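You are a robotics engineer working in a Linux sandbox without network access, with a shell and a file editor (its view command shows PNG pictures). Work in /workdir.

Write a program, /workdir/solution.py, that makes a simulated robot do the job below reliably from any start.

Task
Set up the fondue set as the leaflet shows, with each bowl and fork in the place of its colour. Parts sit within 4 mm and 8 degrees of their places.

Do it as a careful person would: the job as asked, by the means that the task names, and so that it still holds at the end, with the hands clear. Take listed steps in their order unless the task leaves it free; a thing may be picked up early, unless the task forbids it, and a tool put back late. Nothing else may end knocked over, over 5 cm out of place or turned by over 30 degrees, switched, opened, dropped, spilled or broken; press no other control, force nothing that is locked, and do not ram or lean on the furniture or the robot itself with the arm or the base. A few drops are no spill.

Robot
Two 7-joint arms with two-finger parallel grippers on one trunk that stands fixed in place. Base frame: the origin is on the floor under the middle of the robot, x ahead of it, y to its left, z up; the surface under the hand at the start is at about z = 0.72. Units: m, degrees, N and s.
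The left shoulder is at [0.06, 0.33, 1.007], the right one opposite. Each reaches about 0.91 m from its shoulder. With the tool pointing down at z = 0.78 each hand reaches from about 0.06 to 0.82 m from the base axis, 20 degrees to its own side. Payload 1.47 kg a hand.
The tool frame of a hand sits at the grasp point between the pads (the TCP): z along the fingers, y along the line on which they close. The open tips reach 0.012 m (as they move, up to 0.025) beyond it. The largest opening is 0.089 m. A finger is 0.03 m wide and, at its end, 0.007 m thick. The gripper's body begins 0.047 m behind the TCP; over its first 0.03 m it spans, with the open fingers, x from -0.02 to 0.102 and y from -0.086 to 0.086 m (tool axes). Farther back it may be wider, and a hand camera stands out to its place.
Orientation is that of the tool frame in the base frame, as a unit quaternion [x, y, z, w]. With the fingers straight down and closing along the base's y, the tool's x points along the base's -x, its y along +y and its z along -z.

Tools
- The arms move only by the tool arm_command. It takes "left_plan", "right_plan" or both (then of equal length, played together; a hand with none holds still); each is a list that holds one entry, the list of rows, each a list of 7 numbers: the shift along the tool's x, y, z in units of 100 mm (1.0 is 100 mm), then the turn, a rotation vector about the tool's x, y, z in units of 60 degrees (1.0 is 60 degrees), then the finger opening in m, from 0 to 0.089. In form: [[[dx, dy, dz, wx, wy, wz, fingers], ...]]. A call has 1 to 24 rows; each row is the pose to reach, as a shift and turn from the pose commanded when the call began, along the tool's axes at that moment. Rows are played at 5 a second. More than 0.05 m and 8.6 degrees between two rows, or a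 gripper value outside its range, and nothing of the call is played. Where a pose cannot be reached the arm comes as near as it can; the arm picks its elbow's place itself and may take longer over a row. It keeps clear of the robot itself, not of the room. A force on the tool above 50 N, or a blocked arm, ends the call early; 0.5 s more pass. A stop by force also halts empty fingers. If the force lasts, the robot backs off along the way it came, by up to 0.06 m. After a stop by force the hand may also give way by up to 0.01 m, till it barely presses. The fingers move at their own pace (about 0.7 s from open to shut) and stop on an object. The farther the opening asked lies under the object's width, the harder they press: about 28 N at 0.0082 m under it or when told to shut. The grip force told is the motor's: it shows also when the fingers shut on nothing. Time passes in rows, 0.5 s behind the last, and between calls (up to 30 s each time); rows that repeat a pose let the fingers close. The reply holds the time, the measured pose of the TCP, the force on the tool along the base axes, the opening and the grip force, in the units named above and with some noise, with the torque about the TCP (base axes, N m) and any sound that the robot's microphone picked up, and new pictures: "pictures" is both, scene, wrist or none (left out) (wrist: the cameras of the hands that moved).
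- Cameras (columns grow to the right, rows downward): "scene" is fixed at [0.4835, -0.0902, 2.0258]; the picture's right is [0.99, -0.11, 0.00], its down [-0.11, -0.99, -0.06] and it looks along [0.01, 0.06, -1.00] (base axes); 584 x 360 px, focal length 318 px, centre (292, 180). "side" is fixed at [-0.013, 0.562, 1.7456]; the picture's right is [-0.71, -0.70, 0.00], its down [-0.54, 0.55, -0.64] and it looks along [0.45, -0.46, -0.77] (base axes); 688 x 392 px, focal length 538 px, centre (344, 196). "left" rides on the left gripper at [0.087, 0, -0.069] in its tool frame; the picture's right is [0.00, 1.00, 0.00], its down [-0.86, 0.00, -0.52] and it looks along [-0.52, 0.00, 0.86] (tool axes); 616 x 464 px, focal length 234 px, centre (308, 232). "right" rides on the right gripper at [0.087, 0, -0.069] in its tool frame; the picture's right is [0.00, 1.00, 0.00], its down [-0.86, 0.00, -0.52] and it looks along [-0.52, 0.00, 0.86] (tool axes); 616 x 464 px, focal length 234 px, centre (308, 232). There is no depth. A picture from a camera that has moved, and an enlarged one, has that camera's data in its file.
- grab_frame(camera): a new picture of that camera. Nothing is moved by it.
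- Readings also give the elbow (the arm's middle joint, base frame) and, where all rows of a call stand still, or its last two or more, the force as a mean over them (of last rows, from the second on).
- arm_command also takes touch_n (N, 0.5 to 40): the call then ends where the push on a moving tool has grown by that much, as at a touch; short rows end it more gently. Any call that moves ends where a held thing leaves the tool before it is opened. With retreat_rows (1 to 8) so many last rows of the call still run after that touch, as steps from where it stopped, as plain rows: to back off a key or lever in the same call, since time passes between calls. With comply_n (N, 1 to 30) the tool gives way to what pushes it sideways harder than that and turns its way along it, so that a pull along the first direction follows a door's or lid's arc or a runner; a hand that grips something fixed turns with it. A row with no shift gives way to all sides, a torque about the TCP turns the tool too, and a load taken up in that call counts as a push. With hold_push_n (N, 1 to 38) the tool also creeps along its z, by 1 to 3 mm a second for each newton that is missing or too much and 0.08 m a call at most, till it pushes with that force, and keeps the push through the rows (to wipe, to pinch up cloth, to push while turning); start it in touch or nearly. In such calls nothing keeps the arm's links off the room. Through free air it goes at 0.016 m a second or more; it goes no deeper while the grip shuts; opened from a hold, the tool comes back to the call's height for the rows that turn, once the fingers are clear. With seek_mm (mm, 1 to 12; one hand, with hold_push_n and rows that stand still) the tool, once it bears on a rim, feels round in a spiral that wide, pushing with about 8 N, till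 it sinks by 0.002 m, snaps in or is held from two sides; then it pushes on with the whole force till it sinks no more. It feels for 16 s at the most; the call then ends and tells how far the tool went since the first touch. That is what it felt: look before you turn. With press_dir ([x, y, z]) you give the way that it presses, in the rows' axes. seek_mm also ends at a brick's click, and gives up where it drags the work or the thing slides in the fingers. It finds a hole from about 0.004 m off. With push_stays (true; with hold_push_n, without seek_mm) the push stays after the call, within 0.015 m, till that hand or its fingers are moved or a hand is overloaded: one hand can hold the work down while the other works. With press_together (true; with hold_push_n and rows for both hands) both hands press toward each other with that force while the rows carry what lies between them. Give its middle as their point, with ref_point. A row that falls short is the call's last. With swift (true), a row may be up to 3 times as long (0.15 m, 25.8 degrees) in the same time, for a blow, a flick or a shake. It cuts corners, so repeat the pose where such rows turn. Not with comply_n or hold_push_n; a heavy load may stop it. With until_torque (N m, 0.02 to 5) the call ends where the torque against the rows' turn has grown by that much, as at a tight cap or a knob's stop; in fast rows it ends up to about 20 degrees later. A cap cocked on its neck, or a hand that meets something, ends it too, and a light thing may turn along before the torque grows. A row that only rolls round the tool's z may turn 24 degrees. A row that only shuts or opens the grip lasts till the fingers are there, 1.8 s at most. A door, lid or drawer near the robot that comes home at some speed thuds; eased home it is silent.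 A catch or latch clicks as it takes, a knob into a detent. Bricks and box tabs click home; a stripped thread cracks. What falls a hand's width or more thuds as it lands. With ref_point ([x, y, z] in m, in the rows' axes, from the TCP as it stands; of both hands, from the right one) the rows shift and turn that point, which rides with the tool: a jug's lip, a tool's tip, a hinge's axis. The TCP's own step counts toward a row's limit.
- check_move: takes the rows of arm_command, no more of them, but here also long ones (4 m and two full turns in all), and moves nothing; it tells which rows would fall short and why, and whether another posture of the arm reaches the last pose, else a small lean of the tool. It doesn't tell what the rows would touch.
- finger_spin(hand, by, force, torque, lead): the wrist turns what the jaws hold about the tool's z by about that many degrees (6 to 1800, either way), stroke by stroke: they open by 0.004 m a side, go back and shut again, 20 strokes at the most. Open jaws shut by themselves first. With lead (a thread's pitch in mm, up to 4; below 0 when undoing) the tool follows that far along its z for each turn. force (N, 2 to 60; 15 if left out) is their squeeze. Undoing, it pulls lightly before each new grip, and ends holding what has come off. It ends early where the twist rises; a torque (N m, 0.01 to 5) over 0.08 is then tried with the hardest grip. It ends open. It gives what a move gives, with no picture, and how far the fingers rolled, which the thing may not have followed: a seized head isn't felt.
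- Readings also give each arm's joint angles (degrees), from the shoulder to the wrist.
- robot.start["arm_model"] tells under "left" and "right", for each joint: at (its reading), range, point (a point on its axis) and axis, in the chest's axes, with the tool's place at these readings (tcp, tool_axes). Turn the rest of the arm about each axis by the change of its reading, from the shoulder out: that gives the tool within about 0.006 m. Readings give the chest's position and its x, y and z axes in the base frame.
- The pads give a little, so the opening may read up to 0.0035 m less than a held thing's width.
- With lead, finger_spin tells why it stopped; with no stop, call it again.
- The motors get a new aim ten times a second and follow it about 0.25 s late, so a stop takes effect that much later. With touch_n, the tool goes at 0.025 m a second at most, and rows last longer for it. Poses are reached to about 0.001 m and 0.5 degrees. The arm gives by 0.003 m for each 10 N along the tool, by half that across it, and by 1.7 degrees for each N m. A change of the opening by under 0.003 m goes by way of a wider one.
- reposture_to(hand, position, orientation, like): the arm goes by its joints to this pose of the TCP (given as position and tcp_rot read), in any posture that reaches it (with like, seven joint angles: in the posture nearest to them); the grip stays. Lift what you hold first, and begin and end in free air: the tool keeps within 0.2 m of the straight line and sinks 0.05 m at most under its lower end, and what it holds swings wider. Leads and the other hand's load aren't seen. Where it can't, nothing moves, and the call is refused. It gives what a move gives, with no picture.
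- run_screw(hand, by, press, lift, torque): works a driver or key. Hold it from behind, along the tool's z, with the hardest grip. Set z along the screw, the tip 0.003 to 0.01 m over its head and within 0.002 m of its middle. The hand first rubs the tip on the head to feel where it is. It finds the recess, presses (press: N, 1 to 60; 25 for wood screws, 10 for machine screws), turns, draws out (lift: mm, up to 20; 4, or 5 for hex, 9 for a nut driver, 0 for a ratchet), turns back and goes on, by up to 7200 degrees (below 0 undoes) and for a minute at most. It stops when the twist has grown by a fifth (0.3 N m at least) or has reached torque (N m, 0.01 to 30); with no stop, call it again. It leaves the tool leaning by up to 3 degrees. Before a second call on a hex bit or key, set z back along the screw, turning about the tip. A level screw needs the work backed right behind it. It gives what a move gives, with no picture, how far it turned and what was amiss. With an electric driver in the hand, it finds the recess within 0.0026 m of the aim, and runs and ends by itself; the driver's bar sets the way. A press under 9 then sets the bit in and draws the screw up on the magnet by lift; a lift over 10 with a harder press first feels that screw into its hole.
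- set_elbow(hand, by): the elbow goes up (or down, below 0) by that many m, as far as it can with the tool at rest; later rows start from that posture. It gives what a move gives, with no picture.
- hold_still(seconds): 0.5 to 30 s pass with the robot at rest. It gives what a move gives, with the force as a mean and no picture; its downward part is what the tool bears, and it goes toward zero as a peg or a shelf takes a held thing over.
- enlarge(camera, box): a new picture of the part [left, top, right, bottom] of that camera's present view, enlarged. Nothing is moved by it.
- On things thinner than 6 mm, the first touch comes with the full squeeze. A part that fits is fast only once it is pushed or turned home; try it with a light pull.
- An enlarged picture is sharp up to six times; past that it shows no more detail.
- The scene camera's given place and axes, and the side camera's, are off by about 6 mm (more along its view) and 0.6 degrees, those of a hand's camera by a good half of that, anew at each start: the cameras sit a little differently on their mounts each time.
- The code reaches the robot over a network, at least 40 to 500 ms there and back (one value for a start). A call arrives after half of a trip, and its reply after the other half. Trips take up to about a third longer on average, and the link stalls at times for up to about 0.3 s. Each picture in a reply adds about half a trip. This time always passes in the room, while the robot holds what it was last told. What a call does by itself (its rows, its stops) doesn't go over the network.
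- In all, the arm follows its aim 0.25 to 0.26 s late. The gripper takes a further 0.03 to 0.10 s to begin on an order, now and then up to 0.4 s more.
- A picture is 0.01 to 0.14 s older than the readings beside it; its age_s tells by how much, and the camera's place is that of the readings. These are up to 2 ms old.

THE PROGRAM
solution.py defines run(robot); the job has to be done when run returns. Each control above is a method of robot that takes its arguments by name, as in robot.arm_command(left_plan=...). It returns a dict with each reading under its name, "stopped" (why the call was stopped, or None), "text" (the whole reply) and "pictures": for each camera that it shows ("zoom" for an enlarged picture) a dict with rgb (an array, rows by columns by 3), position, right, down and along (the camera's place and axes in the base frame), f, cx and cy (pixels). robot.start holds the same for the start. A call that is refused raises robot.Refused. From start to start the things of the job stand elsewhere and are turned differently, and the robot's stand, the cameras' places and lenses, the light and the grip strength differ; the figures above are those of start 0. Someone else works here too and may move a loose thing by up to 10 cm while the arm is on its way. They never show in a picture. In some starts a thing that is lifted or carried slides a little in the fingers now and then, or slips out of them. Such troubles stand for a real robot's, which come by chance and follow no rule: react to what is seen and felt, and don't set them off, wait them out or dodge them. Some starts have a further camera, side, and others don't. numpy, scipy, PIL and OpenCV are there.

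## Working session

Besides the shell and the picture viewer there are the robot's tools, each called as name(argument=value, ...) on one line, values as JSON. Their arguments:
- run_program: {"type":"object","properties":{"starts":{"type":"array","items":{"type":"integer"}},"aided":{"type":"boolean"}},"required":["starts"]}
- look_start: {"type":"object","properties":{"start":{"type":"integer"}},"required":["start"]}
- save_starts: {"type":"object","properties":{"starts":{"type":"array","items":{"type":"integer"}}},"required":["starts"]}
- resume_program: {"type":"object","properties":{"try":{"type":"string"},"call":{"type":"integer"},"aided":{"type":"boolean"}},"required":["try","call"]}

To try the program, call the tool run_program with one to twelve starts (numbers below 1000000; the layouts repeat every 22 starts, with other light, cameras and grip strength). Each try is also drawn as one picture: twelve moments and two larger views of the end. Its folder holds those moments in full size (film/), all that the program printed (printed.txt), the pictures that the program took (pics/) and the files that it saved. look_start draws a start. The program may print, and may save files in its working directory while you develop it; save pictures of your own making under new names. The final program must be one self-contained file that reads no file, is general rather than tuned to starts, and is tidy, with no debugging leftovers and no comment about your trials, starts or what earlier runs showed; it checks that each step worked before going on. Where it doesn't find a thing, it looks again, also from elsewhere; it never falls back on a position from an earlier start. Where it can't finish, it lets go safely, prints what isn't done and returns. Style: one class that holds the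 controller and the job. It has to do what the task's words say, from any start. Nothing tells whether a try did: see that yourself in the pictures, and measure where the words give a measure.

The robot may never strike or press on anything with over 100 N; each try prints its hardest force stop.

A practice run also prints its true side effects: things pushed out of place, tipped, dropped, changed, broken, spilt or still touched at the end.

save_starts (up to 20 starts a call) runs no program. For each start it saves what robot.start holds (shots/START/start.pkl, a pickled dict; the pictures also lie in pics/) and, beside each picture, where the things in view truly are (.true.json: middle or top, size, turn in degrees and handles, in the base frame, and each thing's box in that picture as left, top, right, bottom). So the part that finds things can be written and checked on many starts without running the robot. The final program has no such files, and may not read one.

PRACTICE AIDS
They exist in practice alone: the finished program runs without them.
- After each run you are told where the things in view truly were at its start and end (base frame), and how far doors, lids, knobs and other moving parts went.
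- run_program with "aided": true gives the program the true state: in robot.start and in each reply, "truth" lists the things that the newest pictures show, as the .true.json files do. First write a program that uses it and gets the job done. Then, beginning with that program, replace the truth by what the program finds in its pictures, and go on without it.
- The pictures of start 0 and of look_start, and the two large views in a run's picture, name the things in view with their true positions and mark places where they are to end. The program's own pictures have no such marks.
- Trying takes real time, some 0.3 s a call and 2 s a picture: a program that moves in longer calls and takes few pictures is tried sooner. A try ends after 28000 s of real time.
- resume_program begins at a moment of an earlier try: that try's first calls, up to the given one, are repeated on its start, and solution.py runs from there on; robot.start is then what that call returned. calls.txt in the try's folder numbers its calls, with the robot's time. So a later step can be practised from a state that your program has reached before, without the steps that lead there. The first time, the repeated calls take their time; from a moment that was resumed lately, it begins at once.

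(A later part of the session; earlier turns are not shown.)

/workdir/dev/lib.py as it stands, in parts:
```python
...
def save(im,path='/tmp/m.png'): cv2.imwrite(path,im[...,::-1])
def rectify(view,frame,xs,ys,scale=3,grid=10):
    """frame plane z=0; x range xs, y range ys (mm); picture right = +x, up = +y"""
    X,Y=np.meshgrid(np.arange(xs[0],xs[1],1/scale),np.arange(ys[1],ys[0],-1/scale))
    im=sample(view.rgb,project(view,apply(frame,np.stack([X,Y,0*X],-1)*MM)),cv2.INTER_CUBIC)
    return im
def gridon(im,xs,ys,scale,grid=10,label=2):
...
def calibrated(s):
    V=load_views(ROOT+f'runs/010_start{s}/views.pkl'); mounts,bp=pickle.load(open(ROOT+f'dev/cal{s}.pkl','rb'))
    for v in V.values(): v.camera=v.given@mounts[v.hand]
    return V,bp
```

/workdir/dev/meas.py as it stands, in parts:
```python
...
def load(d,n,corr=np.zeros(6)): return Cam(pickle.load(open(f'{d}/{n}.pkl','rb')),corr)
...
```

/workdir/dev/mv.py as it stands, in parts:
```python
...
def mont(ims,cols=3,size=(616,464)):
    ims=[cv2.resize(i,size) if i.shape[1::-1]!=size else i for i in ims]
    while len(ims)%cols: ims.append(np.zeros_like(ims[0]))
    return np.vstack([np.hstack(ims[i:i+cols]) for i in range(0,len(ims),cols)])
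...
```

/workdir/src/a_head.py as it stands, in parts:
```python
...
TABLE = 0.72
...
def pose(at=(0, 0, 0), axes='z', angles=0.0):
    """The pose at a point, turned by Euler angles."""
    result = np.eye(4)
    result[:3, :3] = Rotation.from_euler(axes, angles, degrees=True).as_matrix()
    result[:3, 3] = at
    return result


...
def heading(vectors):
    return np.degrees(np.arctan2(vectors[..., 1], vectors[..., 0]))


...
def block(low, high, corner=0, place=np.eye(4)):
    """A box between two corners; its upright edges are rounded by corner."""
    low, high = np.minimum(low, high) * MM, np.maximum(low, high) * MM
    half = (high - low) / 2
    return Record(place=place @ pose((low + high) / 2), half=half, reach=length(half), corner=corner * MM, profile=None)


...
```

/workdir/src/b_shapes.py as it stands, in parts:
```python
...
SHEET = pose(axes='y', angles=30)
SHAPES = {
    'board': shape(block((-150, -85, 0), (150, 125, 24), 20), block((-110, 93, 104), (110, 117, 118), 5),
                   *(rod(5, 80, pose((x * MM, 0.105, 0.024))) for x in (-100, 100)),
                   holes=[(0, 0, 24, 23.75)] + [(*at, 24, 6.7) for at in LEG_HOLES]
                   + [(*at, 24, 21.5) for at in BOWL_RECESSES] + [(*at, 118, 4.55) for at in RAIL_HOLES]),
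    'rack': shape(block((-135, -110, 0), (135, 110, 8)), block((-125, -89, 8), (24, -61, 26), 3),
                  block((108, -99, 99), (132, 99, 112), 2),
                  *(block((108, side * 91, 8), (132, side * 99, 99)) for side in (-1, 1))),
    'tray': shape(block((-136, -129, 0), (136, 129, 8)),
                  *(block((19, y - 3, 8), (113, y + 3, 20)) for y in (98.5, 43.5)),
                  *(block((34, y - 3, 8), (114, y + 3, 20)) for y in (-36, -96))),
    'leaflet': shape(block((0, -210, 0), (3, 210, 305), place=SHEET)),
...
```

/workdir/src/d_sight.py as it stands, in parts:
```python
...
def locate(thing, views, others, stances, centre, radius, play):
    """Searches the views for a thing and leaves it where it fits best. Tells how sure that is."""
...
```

View /tmp/m.png

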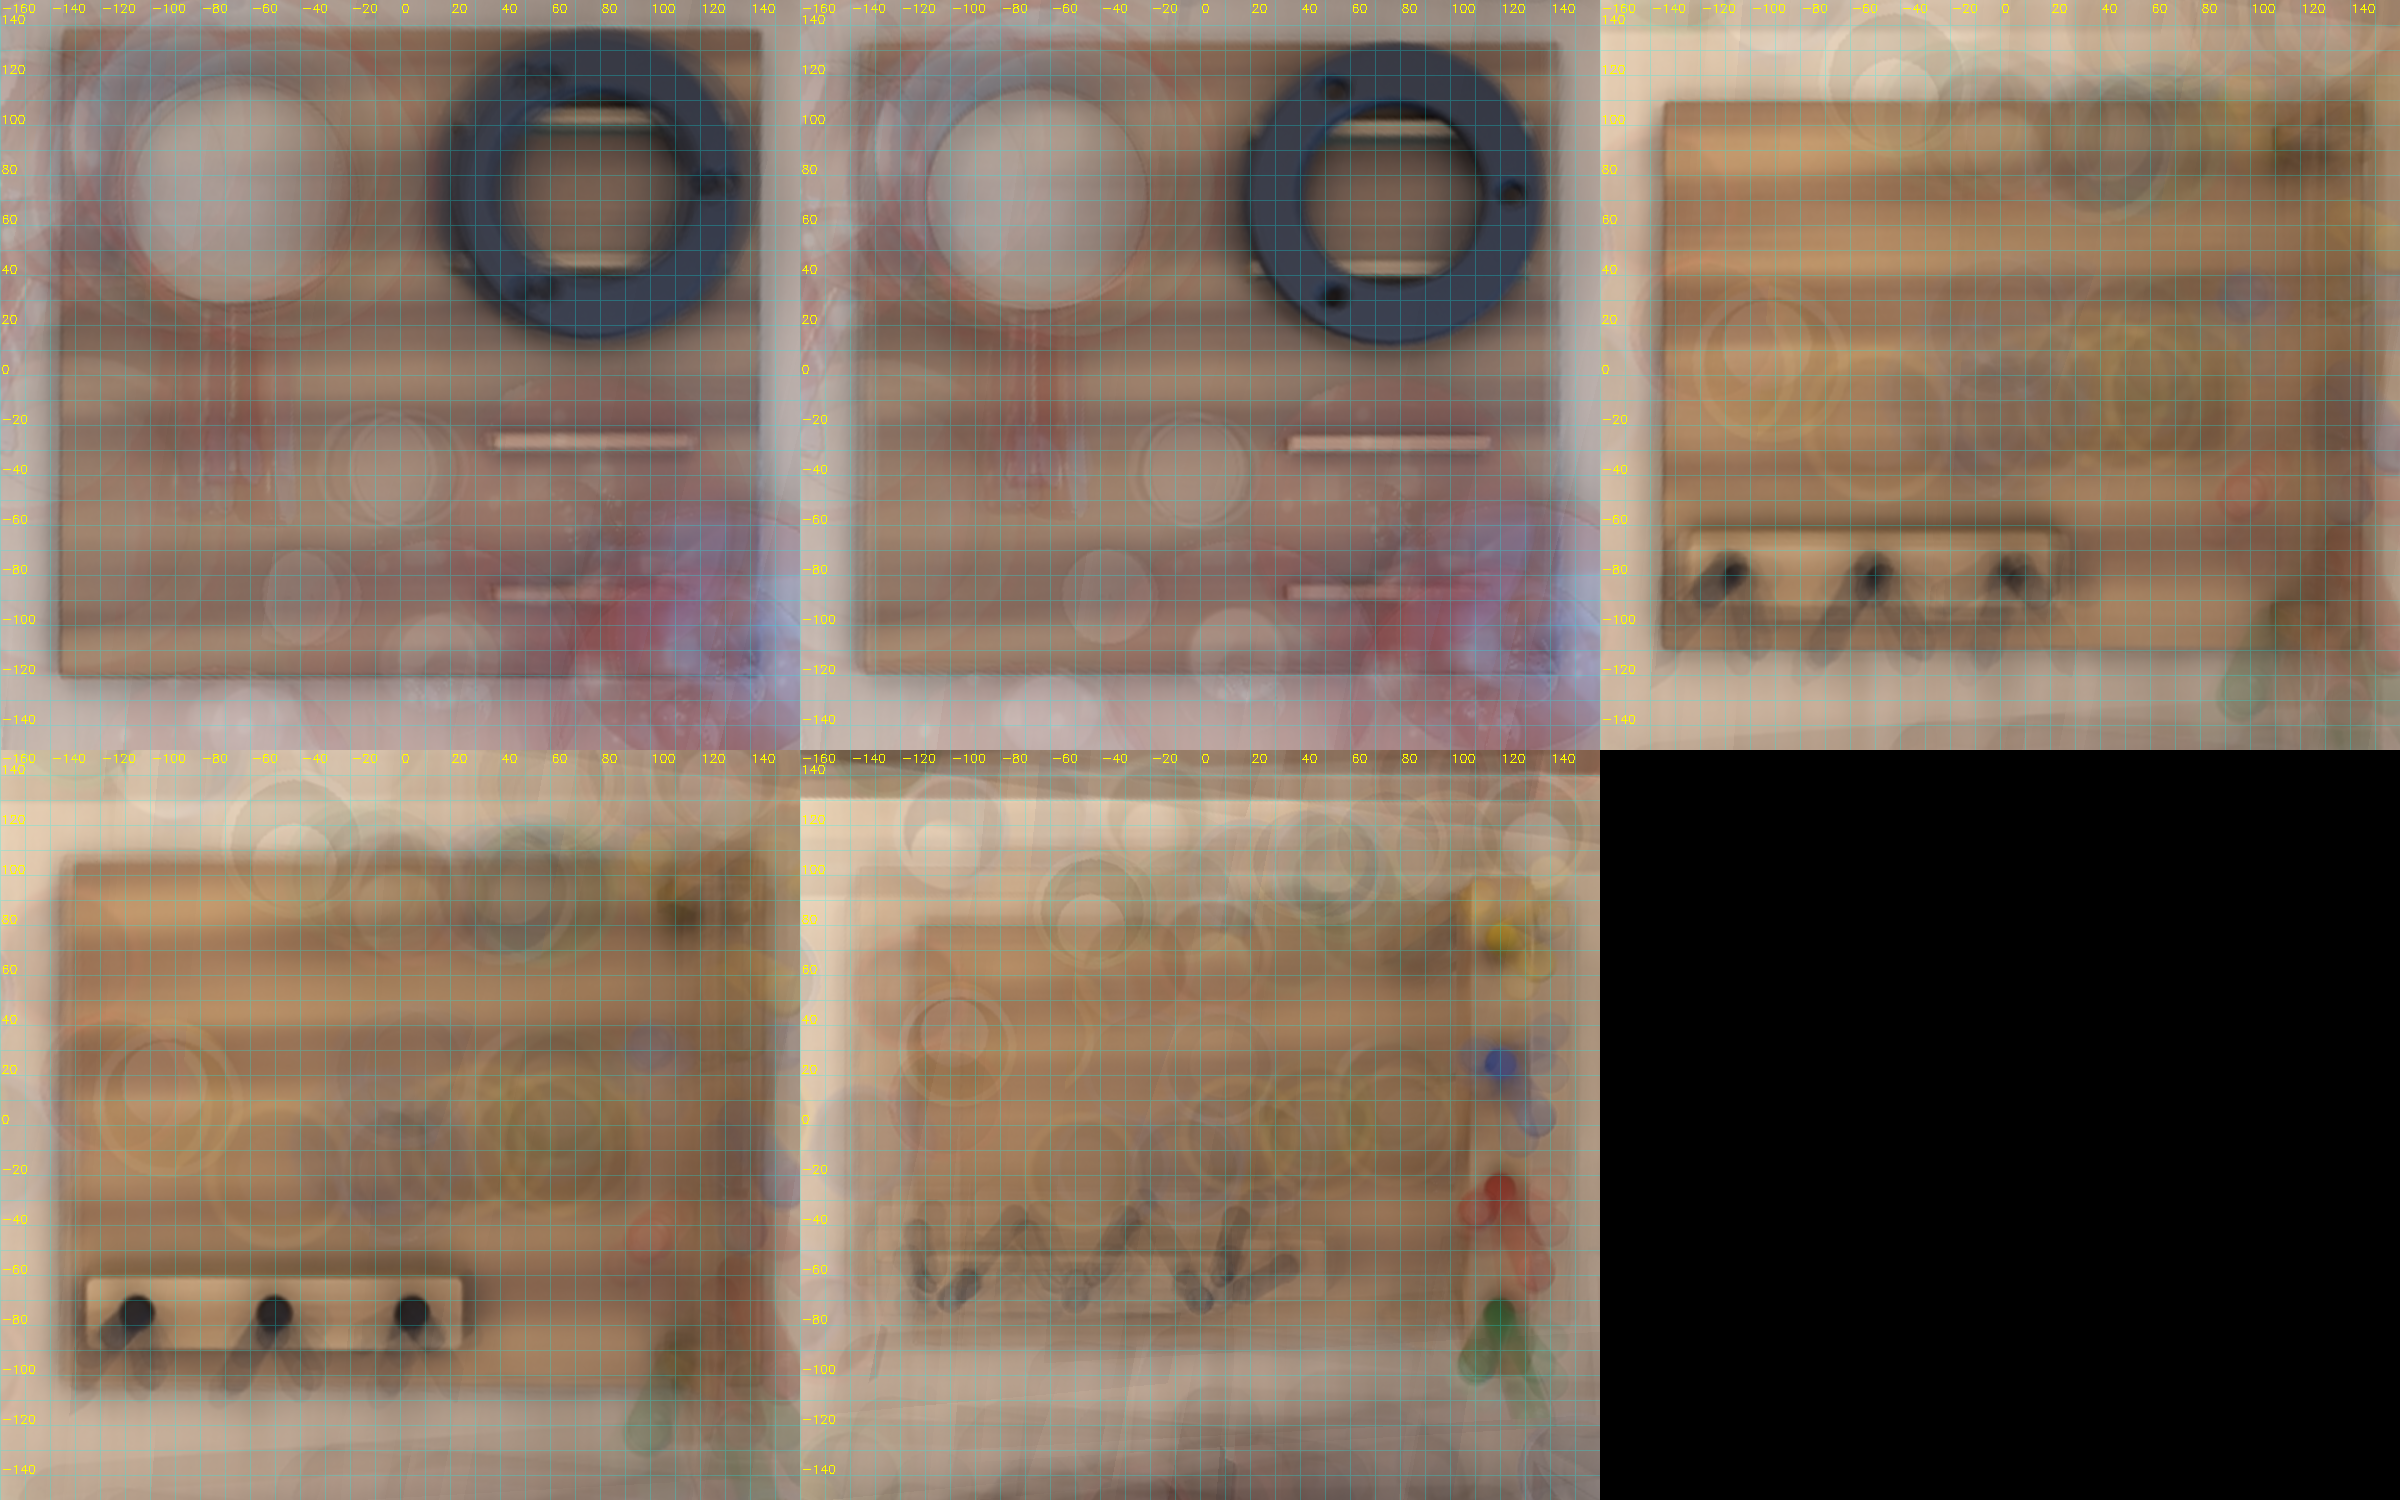

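```bash
cd /workdir; python - <<'E'
s=open('/workdir/src/b_shapes.py').read()
s=s.replace("block((-135, -110, 0), (135, 110, 8)), block((-125, -89, 8), (24, -61, 26), 3)","block((-135, -110, 0), (145, 110, 8)), block((-125, -89, 8), (25, -61, 26), 3)")
s=s.replace("""block((-136, -129, 0), (136, 129, 8)),
                  *(block((19, y - 3, 8), (113, y + 3, 20)) for y in (98.5, 43.5)),
                  *(block((34, y - 3, 8), (114, y + 3, 20)) for y in (-36, -96))""","""block((-140, -130, 0), (140, 130, 8)),
                  *(block((16, y - 3, 8), (127, y + 3, 20)) for y in (89.5, 34)),
                  *(block((31, y - 3, 8), (112, y + 3, 16)) for y in (-36, -96))""")
open('/workdir/src/b_shapes.py','w').write(s)
E
cat > /tmp/r.py <<'E'
exec(open('/workdir/dev/lib.py').read())
ims=[]
for s in (0,5,6,2):
    V,bp=calibrated(s)
    t=Record(shape=SHAPES['leaflet'],colour=None,pose=None,fixed=True)
    q=locate(t,[V['r_leaf']],[],[pose((0,0,TABLE),'z',y) for y in range(-32,33,2)],np.array((0.8,0.03,TABLE)),0.2,FLAT)
    print(s,q,t.pose[:3,3],heading(t.pose[:3,0]))
    F=t.pose@SHEET@np.array([[0,0,-1,0],[-1,0,0,0],[0,1,0,0],[0,0,0,1.]])
    xs,ys=(-260,260),(-30,340)
    ims.append(gridon(rectify(V['r_leaf'],F,xs,ys,2),xs,ys,2,20,1))
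save(mont(ims,2,(1040,740)))
E
python /tmp/r.py
```

```text
0 0.5272305962465687 [0.74110384 0.06095353 0.71999884] 8.043328367961045
5 0.5149959938324891 [0.7601809  0.02187128 0.7199985 ] 2.563272268515048
6 0.47754862003198423 [0.77076565 0.03489674 0.71999947] 0.5510858629770887
2 0.5421791875672516 [ 0.75138264 -0.04413217  0.71999917] -6.7395766013793565
```

View /tmp/m.png

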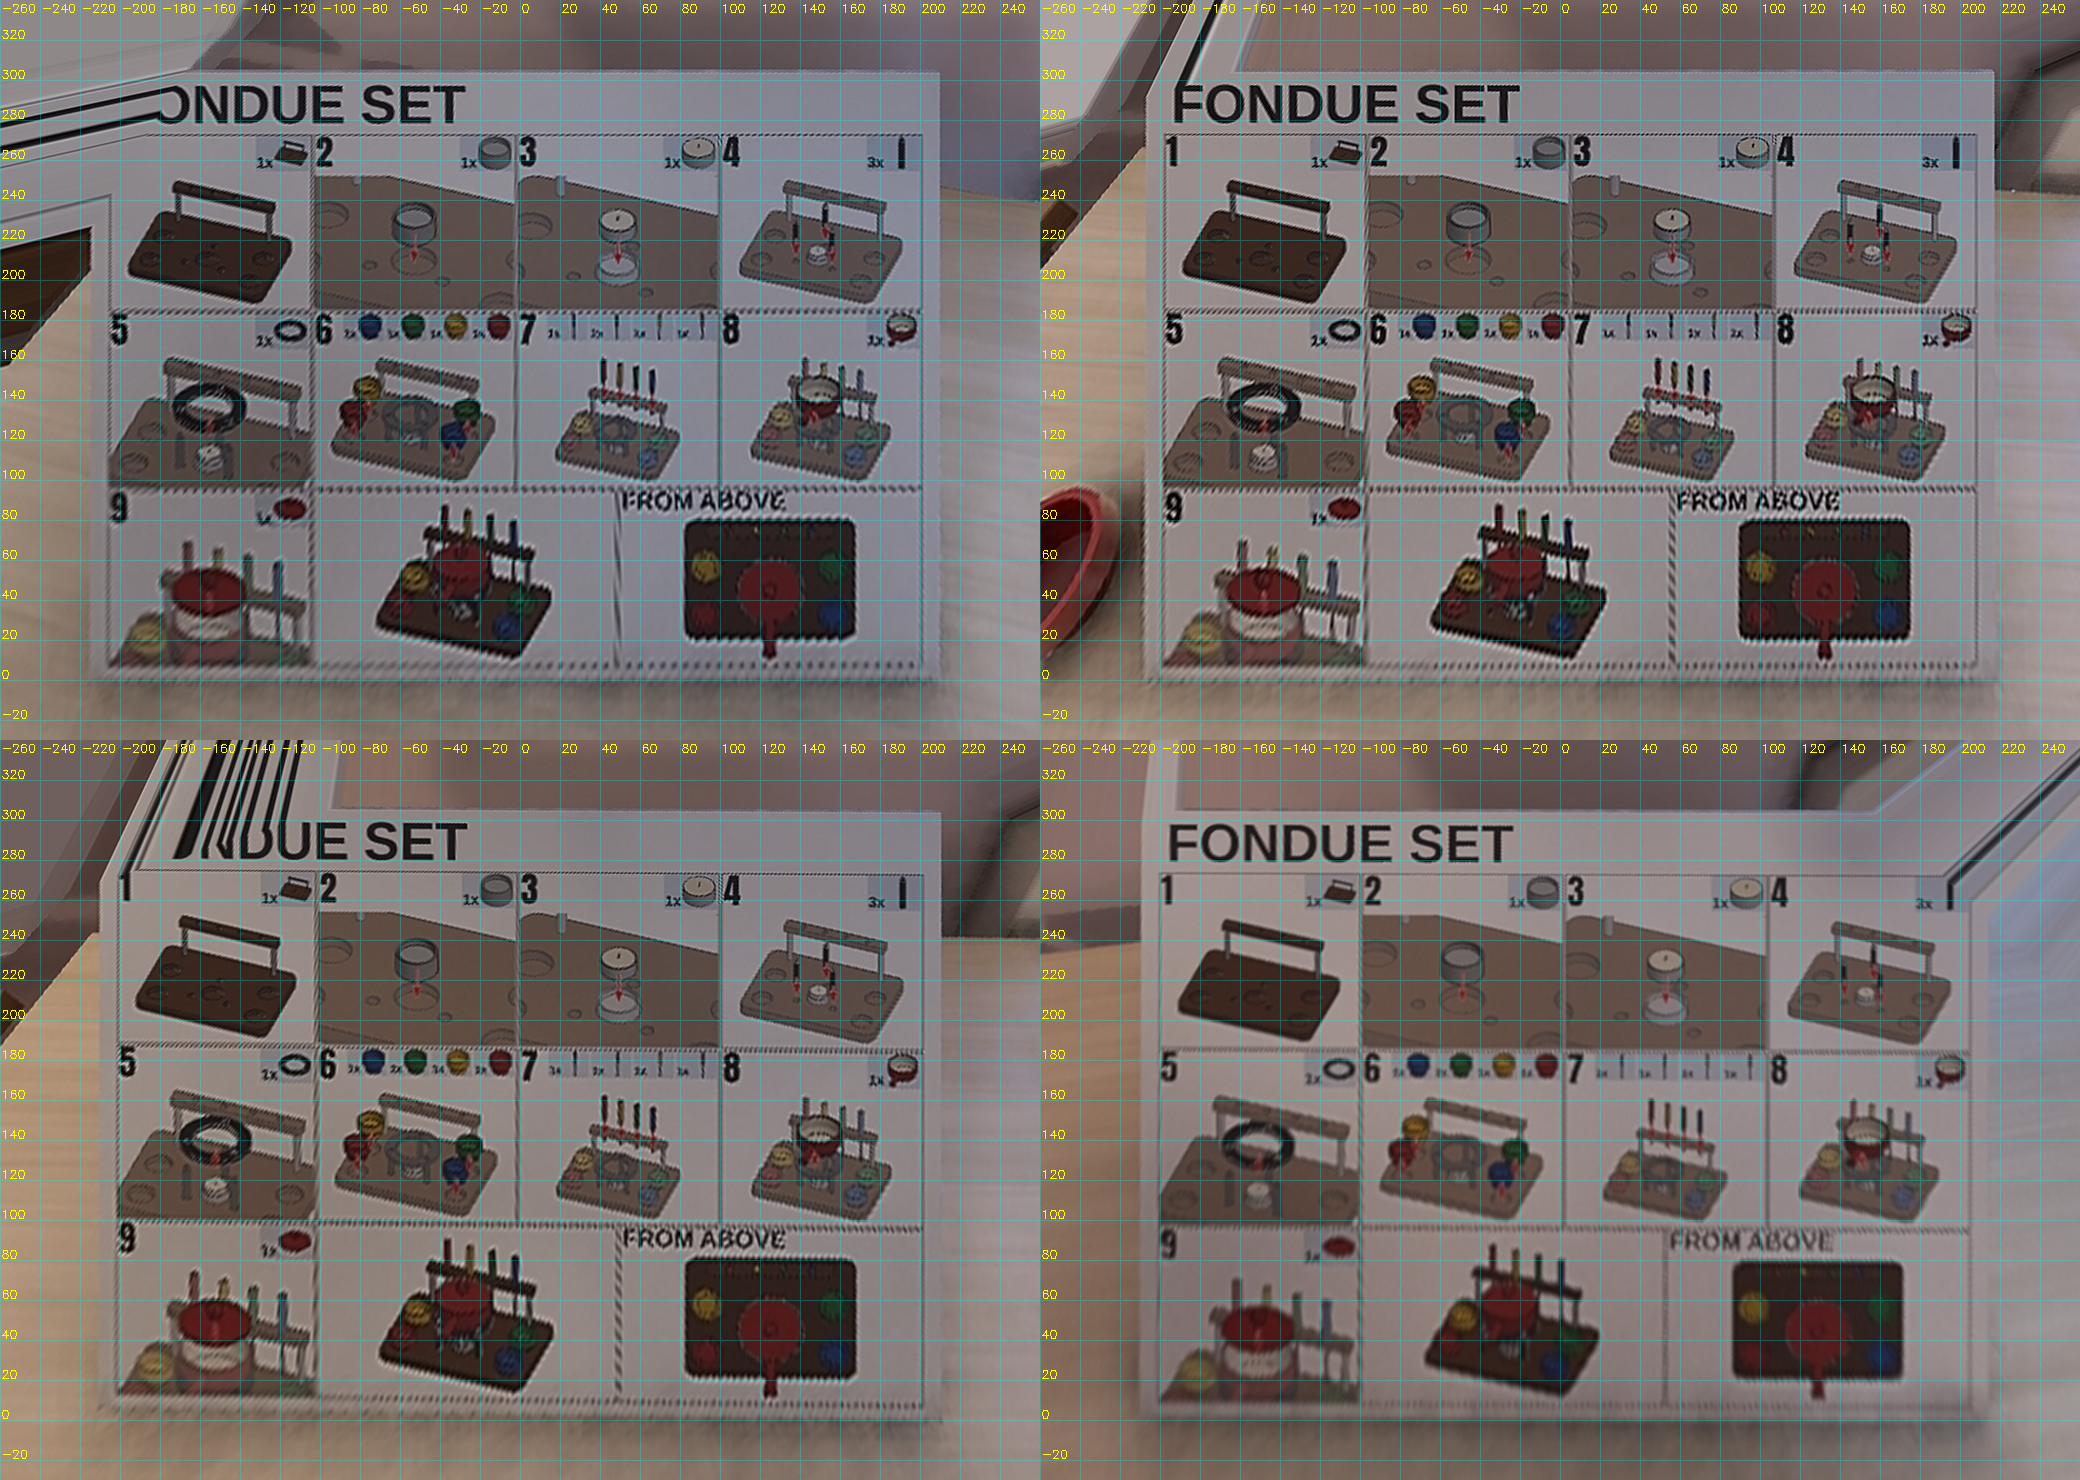

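```bash
cd /workdir; df -h /workdir | tail -1; ls runs/010_start0 runs/010_start0/pics | head -50; head -20 runs/010_start0/calls.txt | cut -c1-200; grep -rho "commanded pose now lies[^'\"]*" runs/*/printed.txt runs/*/calls.txt | head -3; stat -c '%y %n' runs/010_start{0,1,2,10}/views.pkl; python -c "
import pickle; d=pickle.load(open('shots/0/start.pkl','rb')); print({k:v for k,v in d['arm_model']['right'].items() if k in ('range','point')})"
```

```text
/dev/vda        252G  2.0G   80G   3% /
runs/010_start0:
calls.txt
film
film.png
pics
printed.txt
solution.py
views.pkl

runs/010_start0/pics:
000_left.json
000_left.png
000_right.json
000_right.png
000_scene.json
000_scene.png
000_side.json
000_side.png
005_zoom.json
005_zoom.png
010_zoom.json
010_zoom.png
014_zoom.json
014_zoom.png
017_zoom.json
017_zoom.png
021_zoom.json
021_zoom.png
024_zoom.json
024_zoom.png
028_zoom.json
028_zoom.png
033_zoom.json
033_zoom.png
037_zoom.json
037_zoom.png
040_zoom.json
040_zoom.png
044_zoom.json
044_zoom.png
047_zoom.json
047_zoom.png
1 3.5 s reposture_to
2 7.2 s reposture_to
3 8.2 s hold_still
4 8.3 s enlarge
5 8.4 s check_move
6 8.4 s check_move
7 10.9 s reposture_to
8 11.9 s hold_still
9 12.0 s enlarge
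10 14.5 s reposture_to
11 15.5 s hold_still
12 15.6 s enlarge
13 18.1 s reposture_to
14 19.1 s hold_still
15 19.2 s enlarge
16 21.6 s reposture_to
17 22.7 s hold_still
18 22.7 s enlarge
19 25.0 s reposture_to
20 26.0 s hold_still
commanded pose now lies on the row
commanded pose now lies on the row
commanded pose now lies on the row
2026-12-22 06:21:05.777160433 +0000 runs/010_start0/views.pkl
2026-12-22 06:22:02.789157873 +0000 runs/010_start1/views.pkl
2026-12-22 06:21:10.477160222 +0000 runs/010_start2/views.pkl
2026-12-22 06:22:41.313156143 +0000 runs/010_start10/views.pkl
{'range': [[-175.0, 175.0], [-116.0, 118.0], [-175.0, 175.0], [-3.0, 181.0], [-175.0, 175.0], [-95.0, 178.0], [-175.0, 175.0]], 'point': [[0.06, -0.33, 0.0], [0.06, -0.33, 0.0], [0.0307, -0.3798, 0.2872], [0.076, -0.3547, 0.2962], [0.3774, -0.1773, 0.2649], [0.3774, -0.1773, 0.2649], [0.442, -0.1373, 0.1679]]}
```

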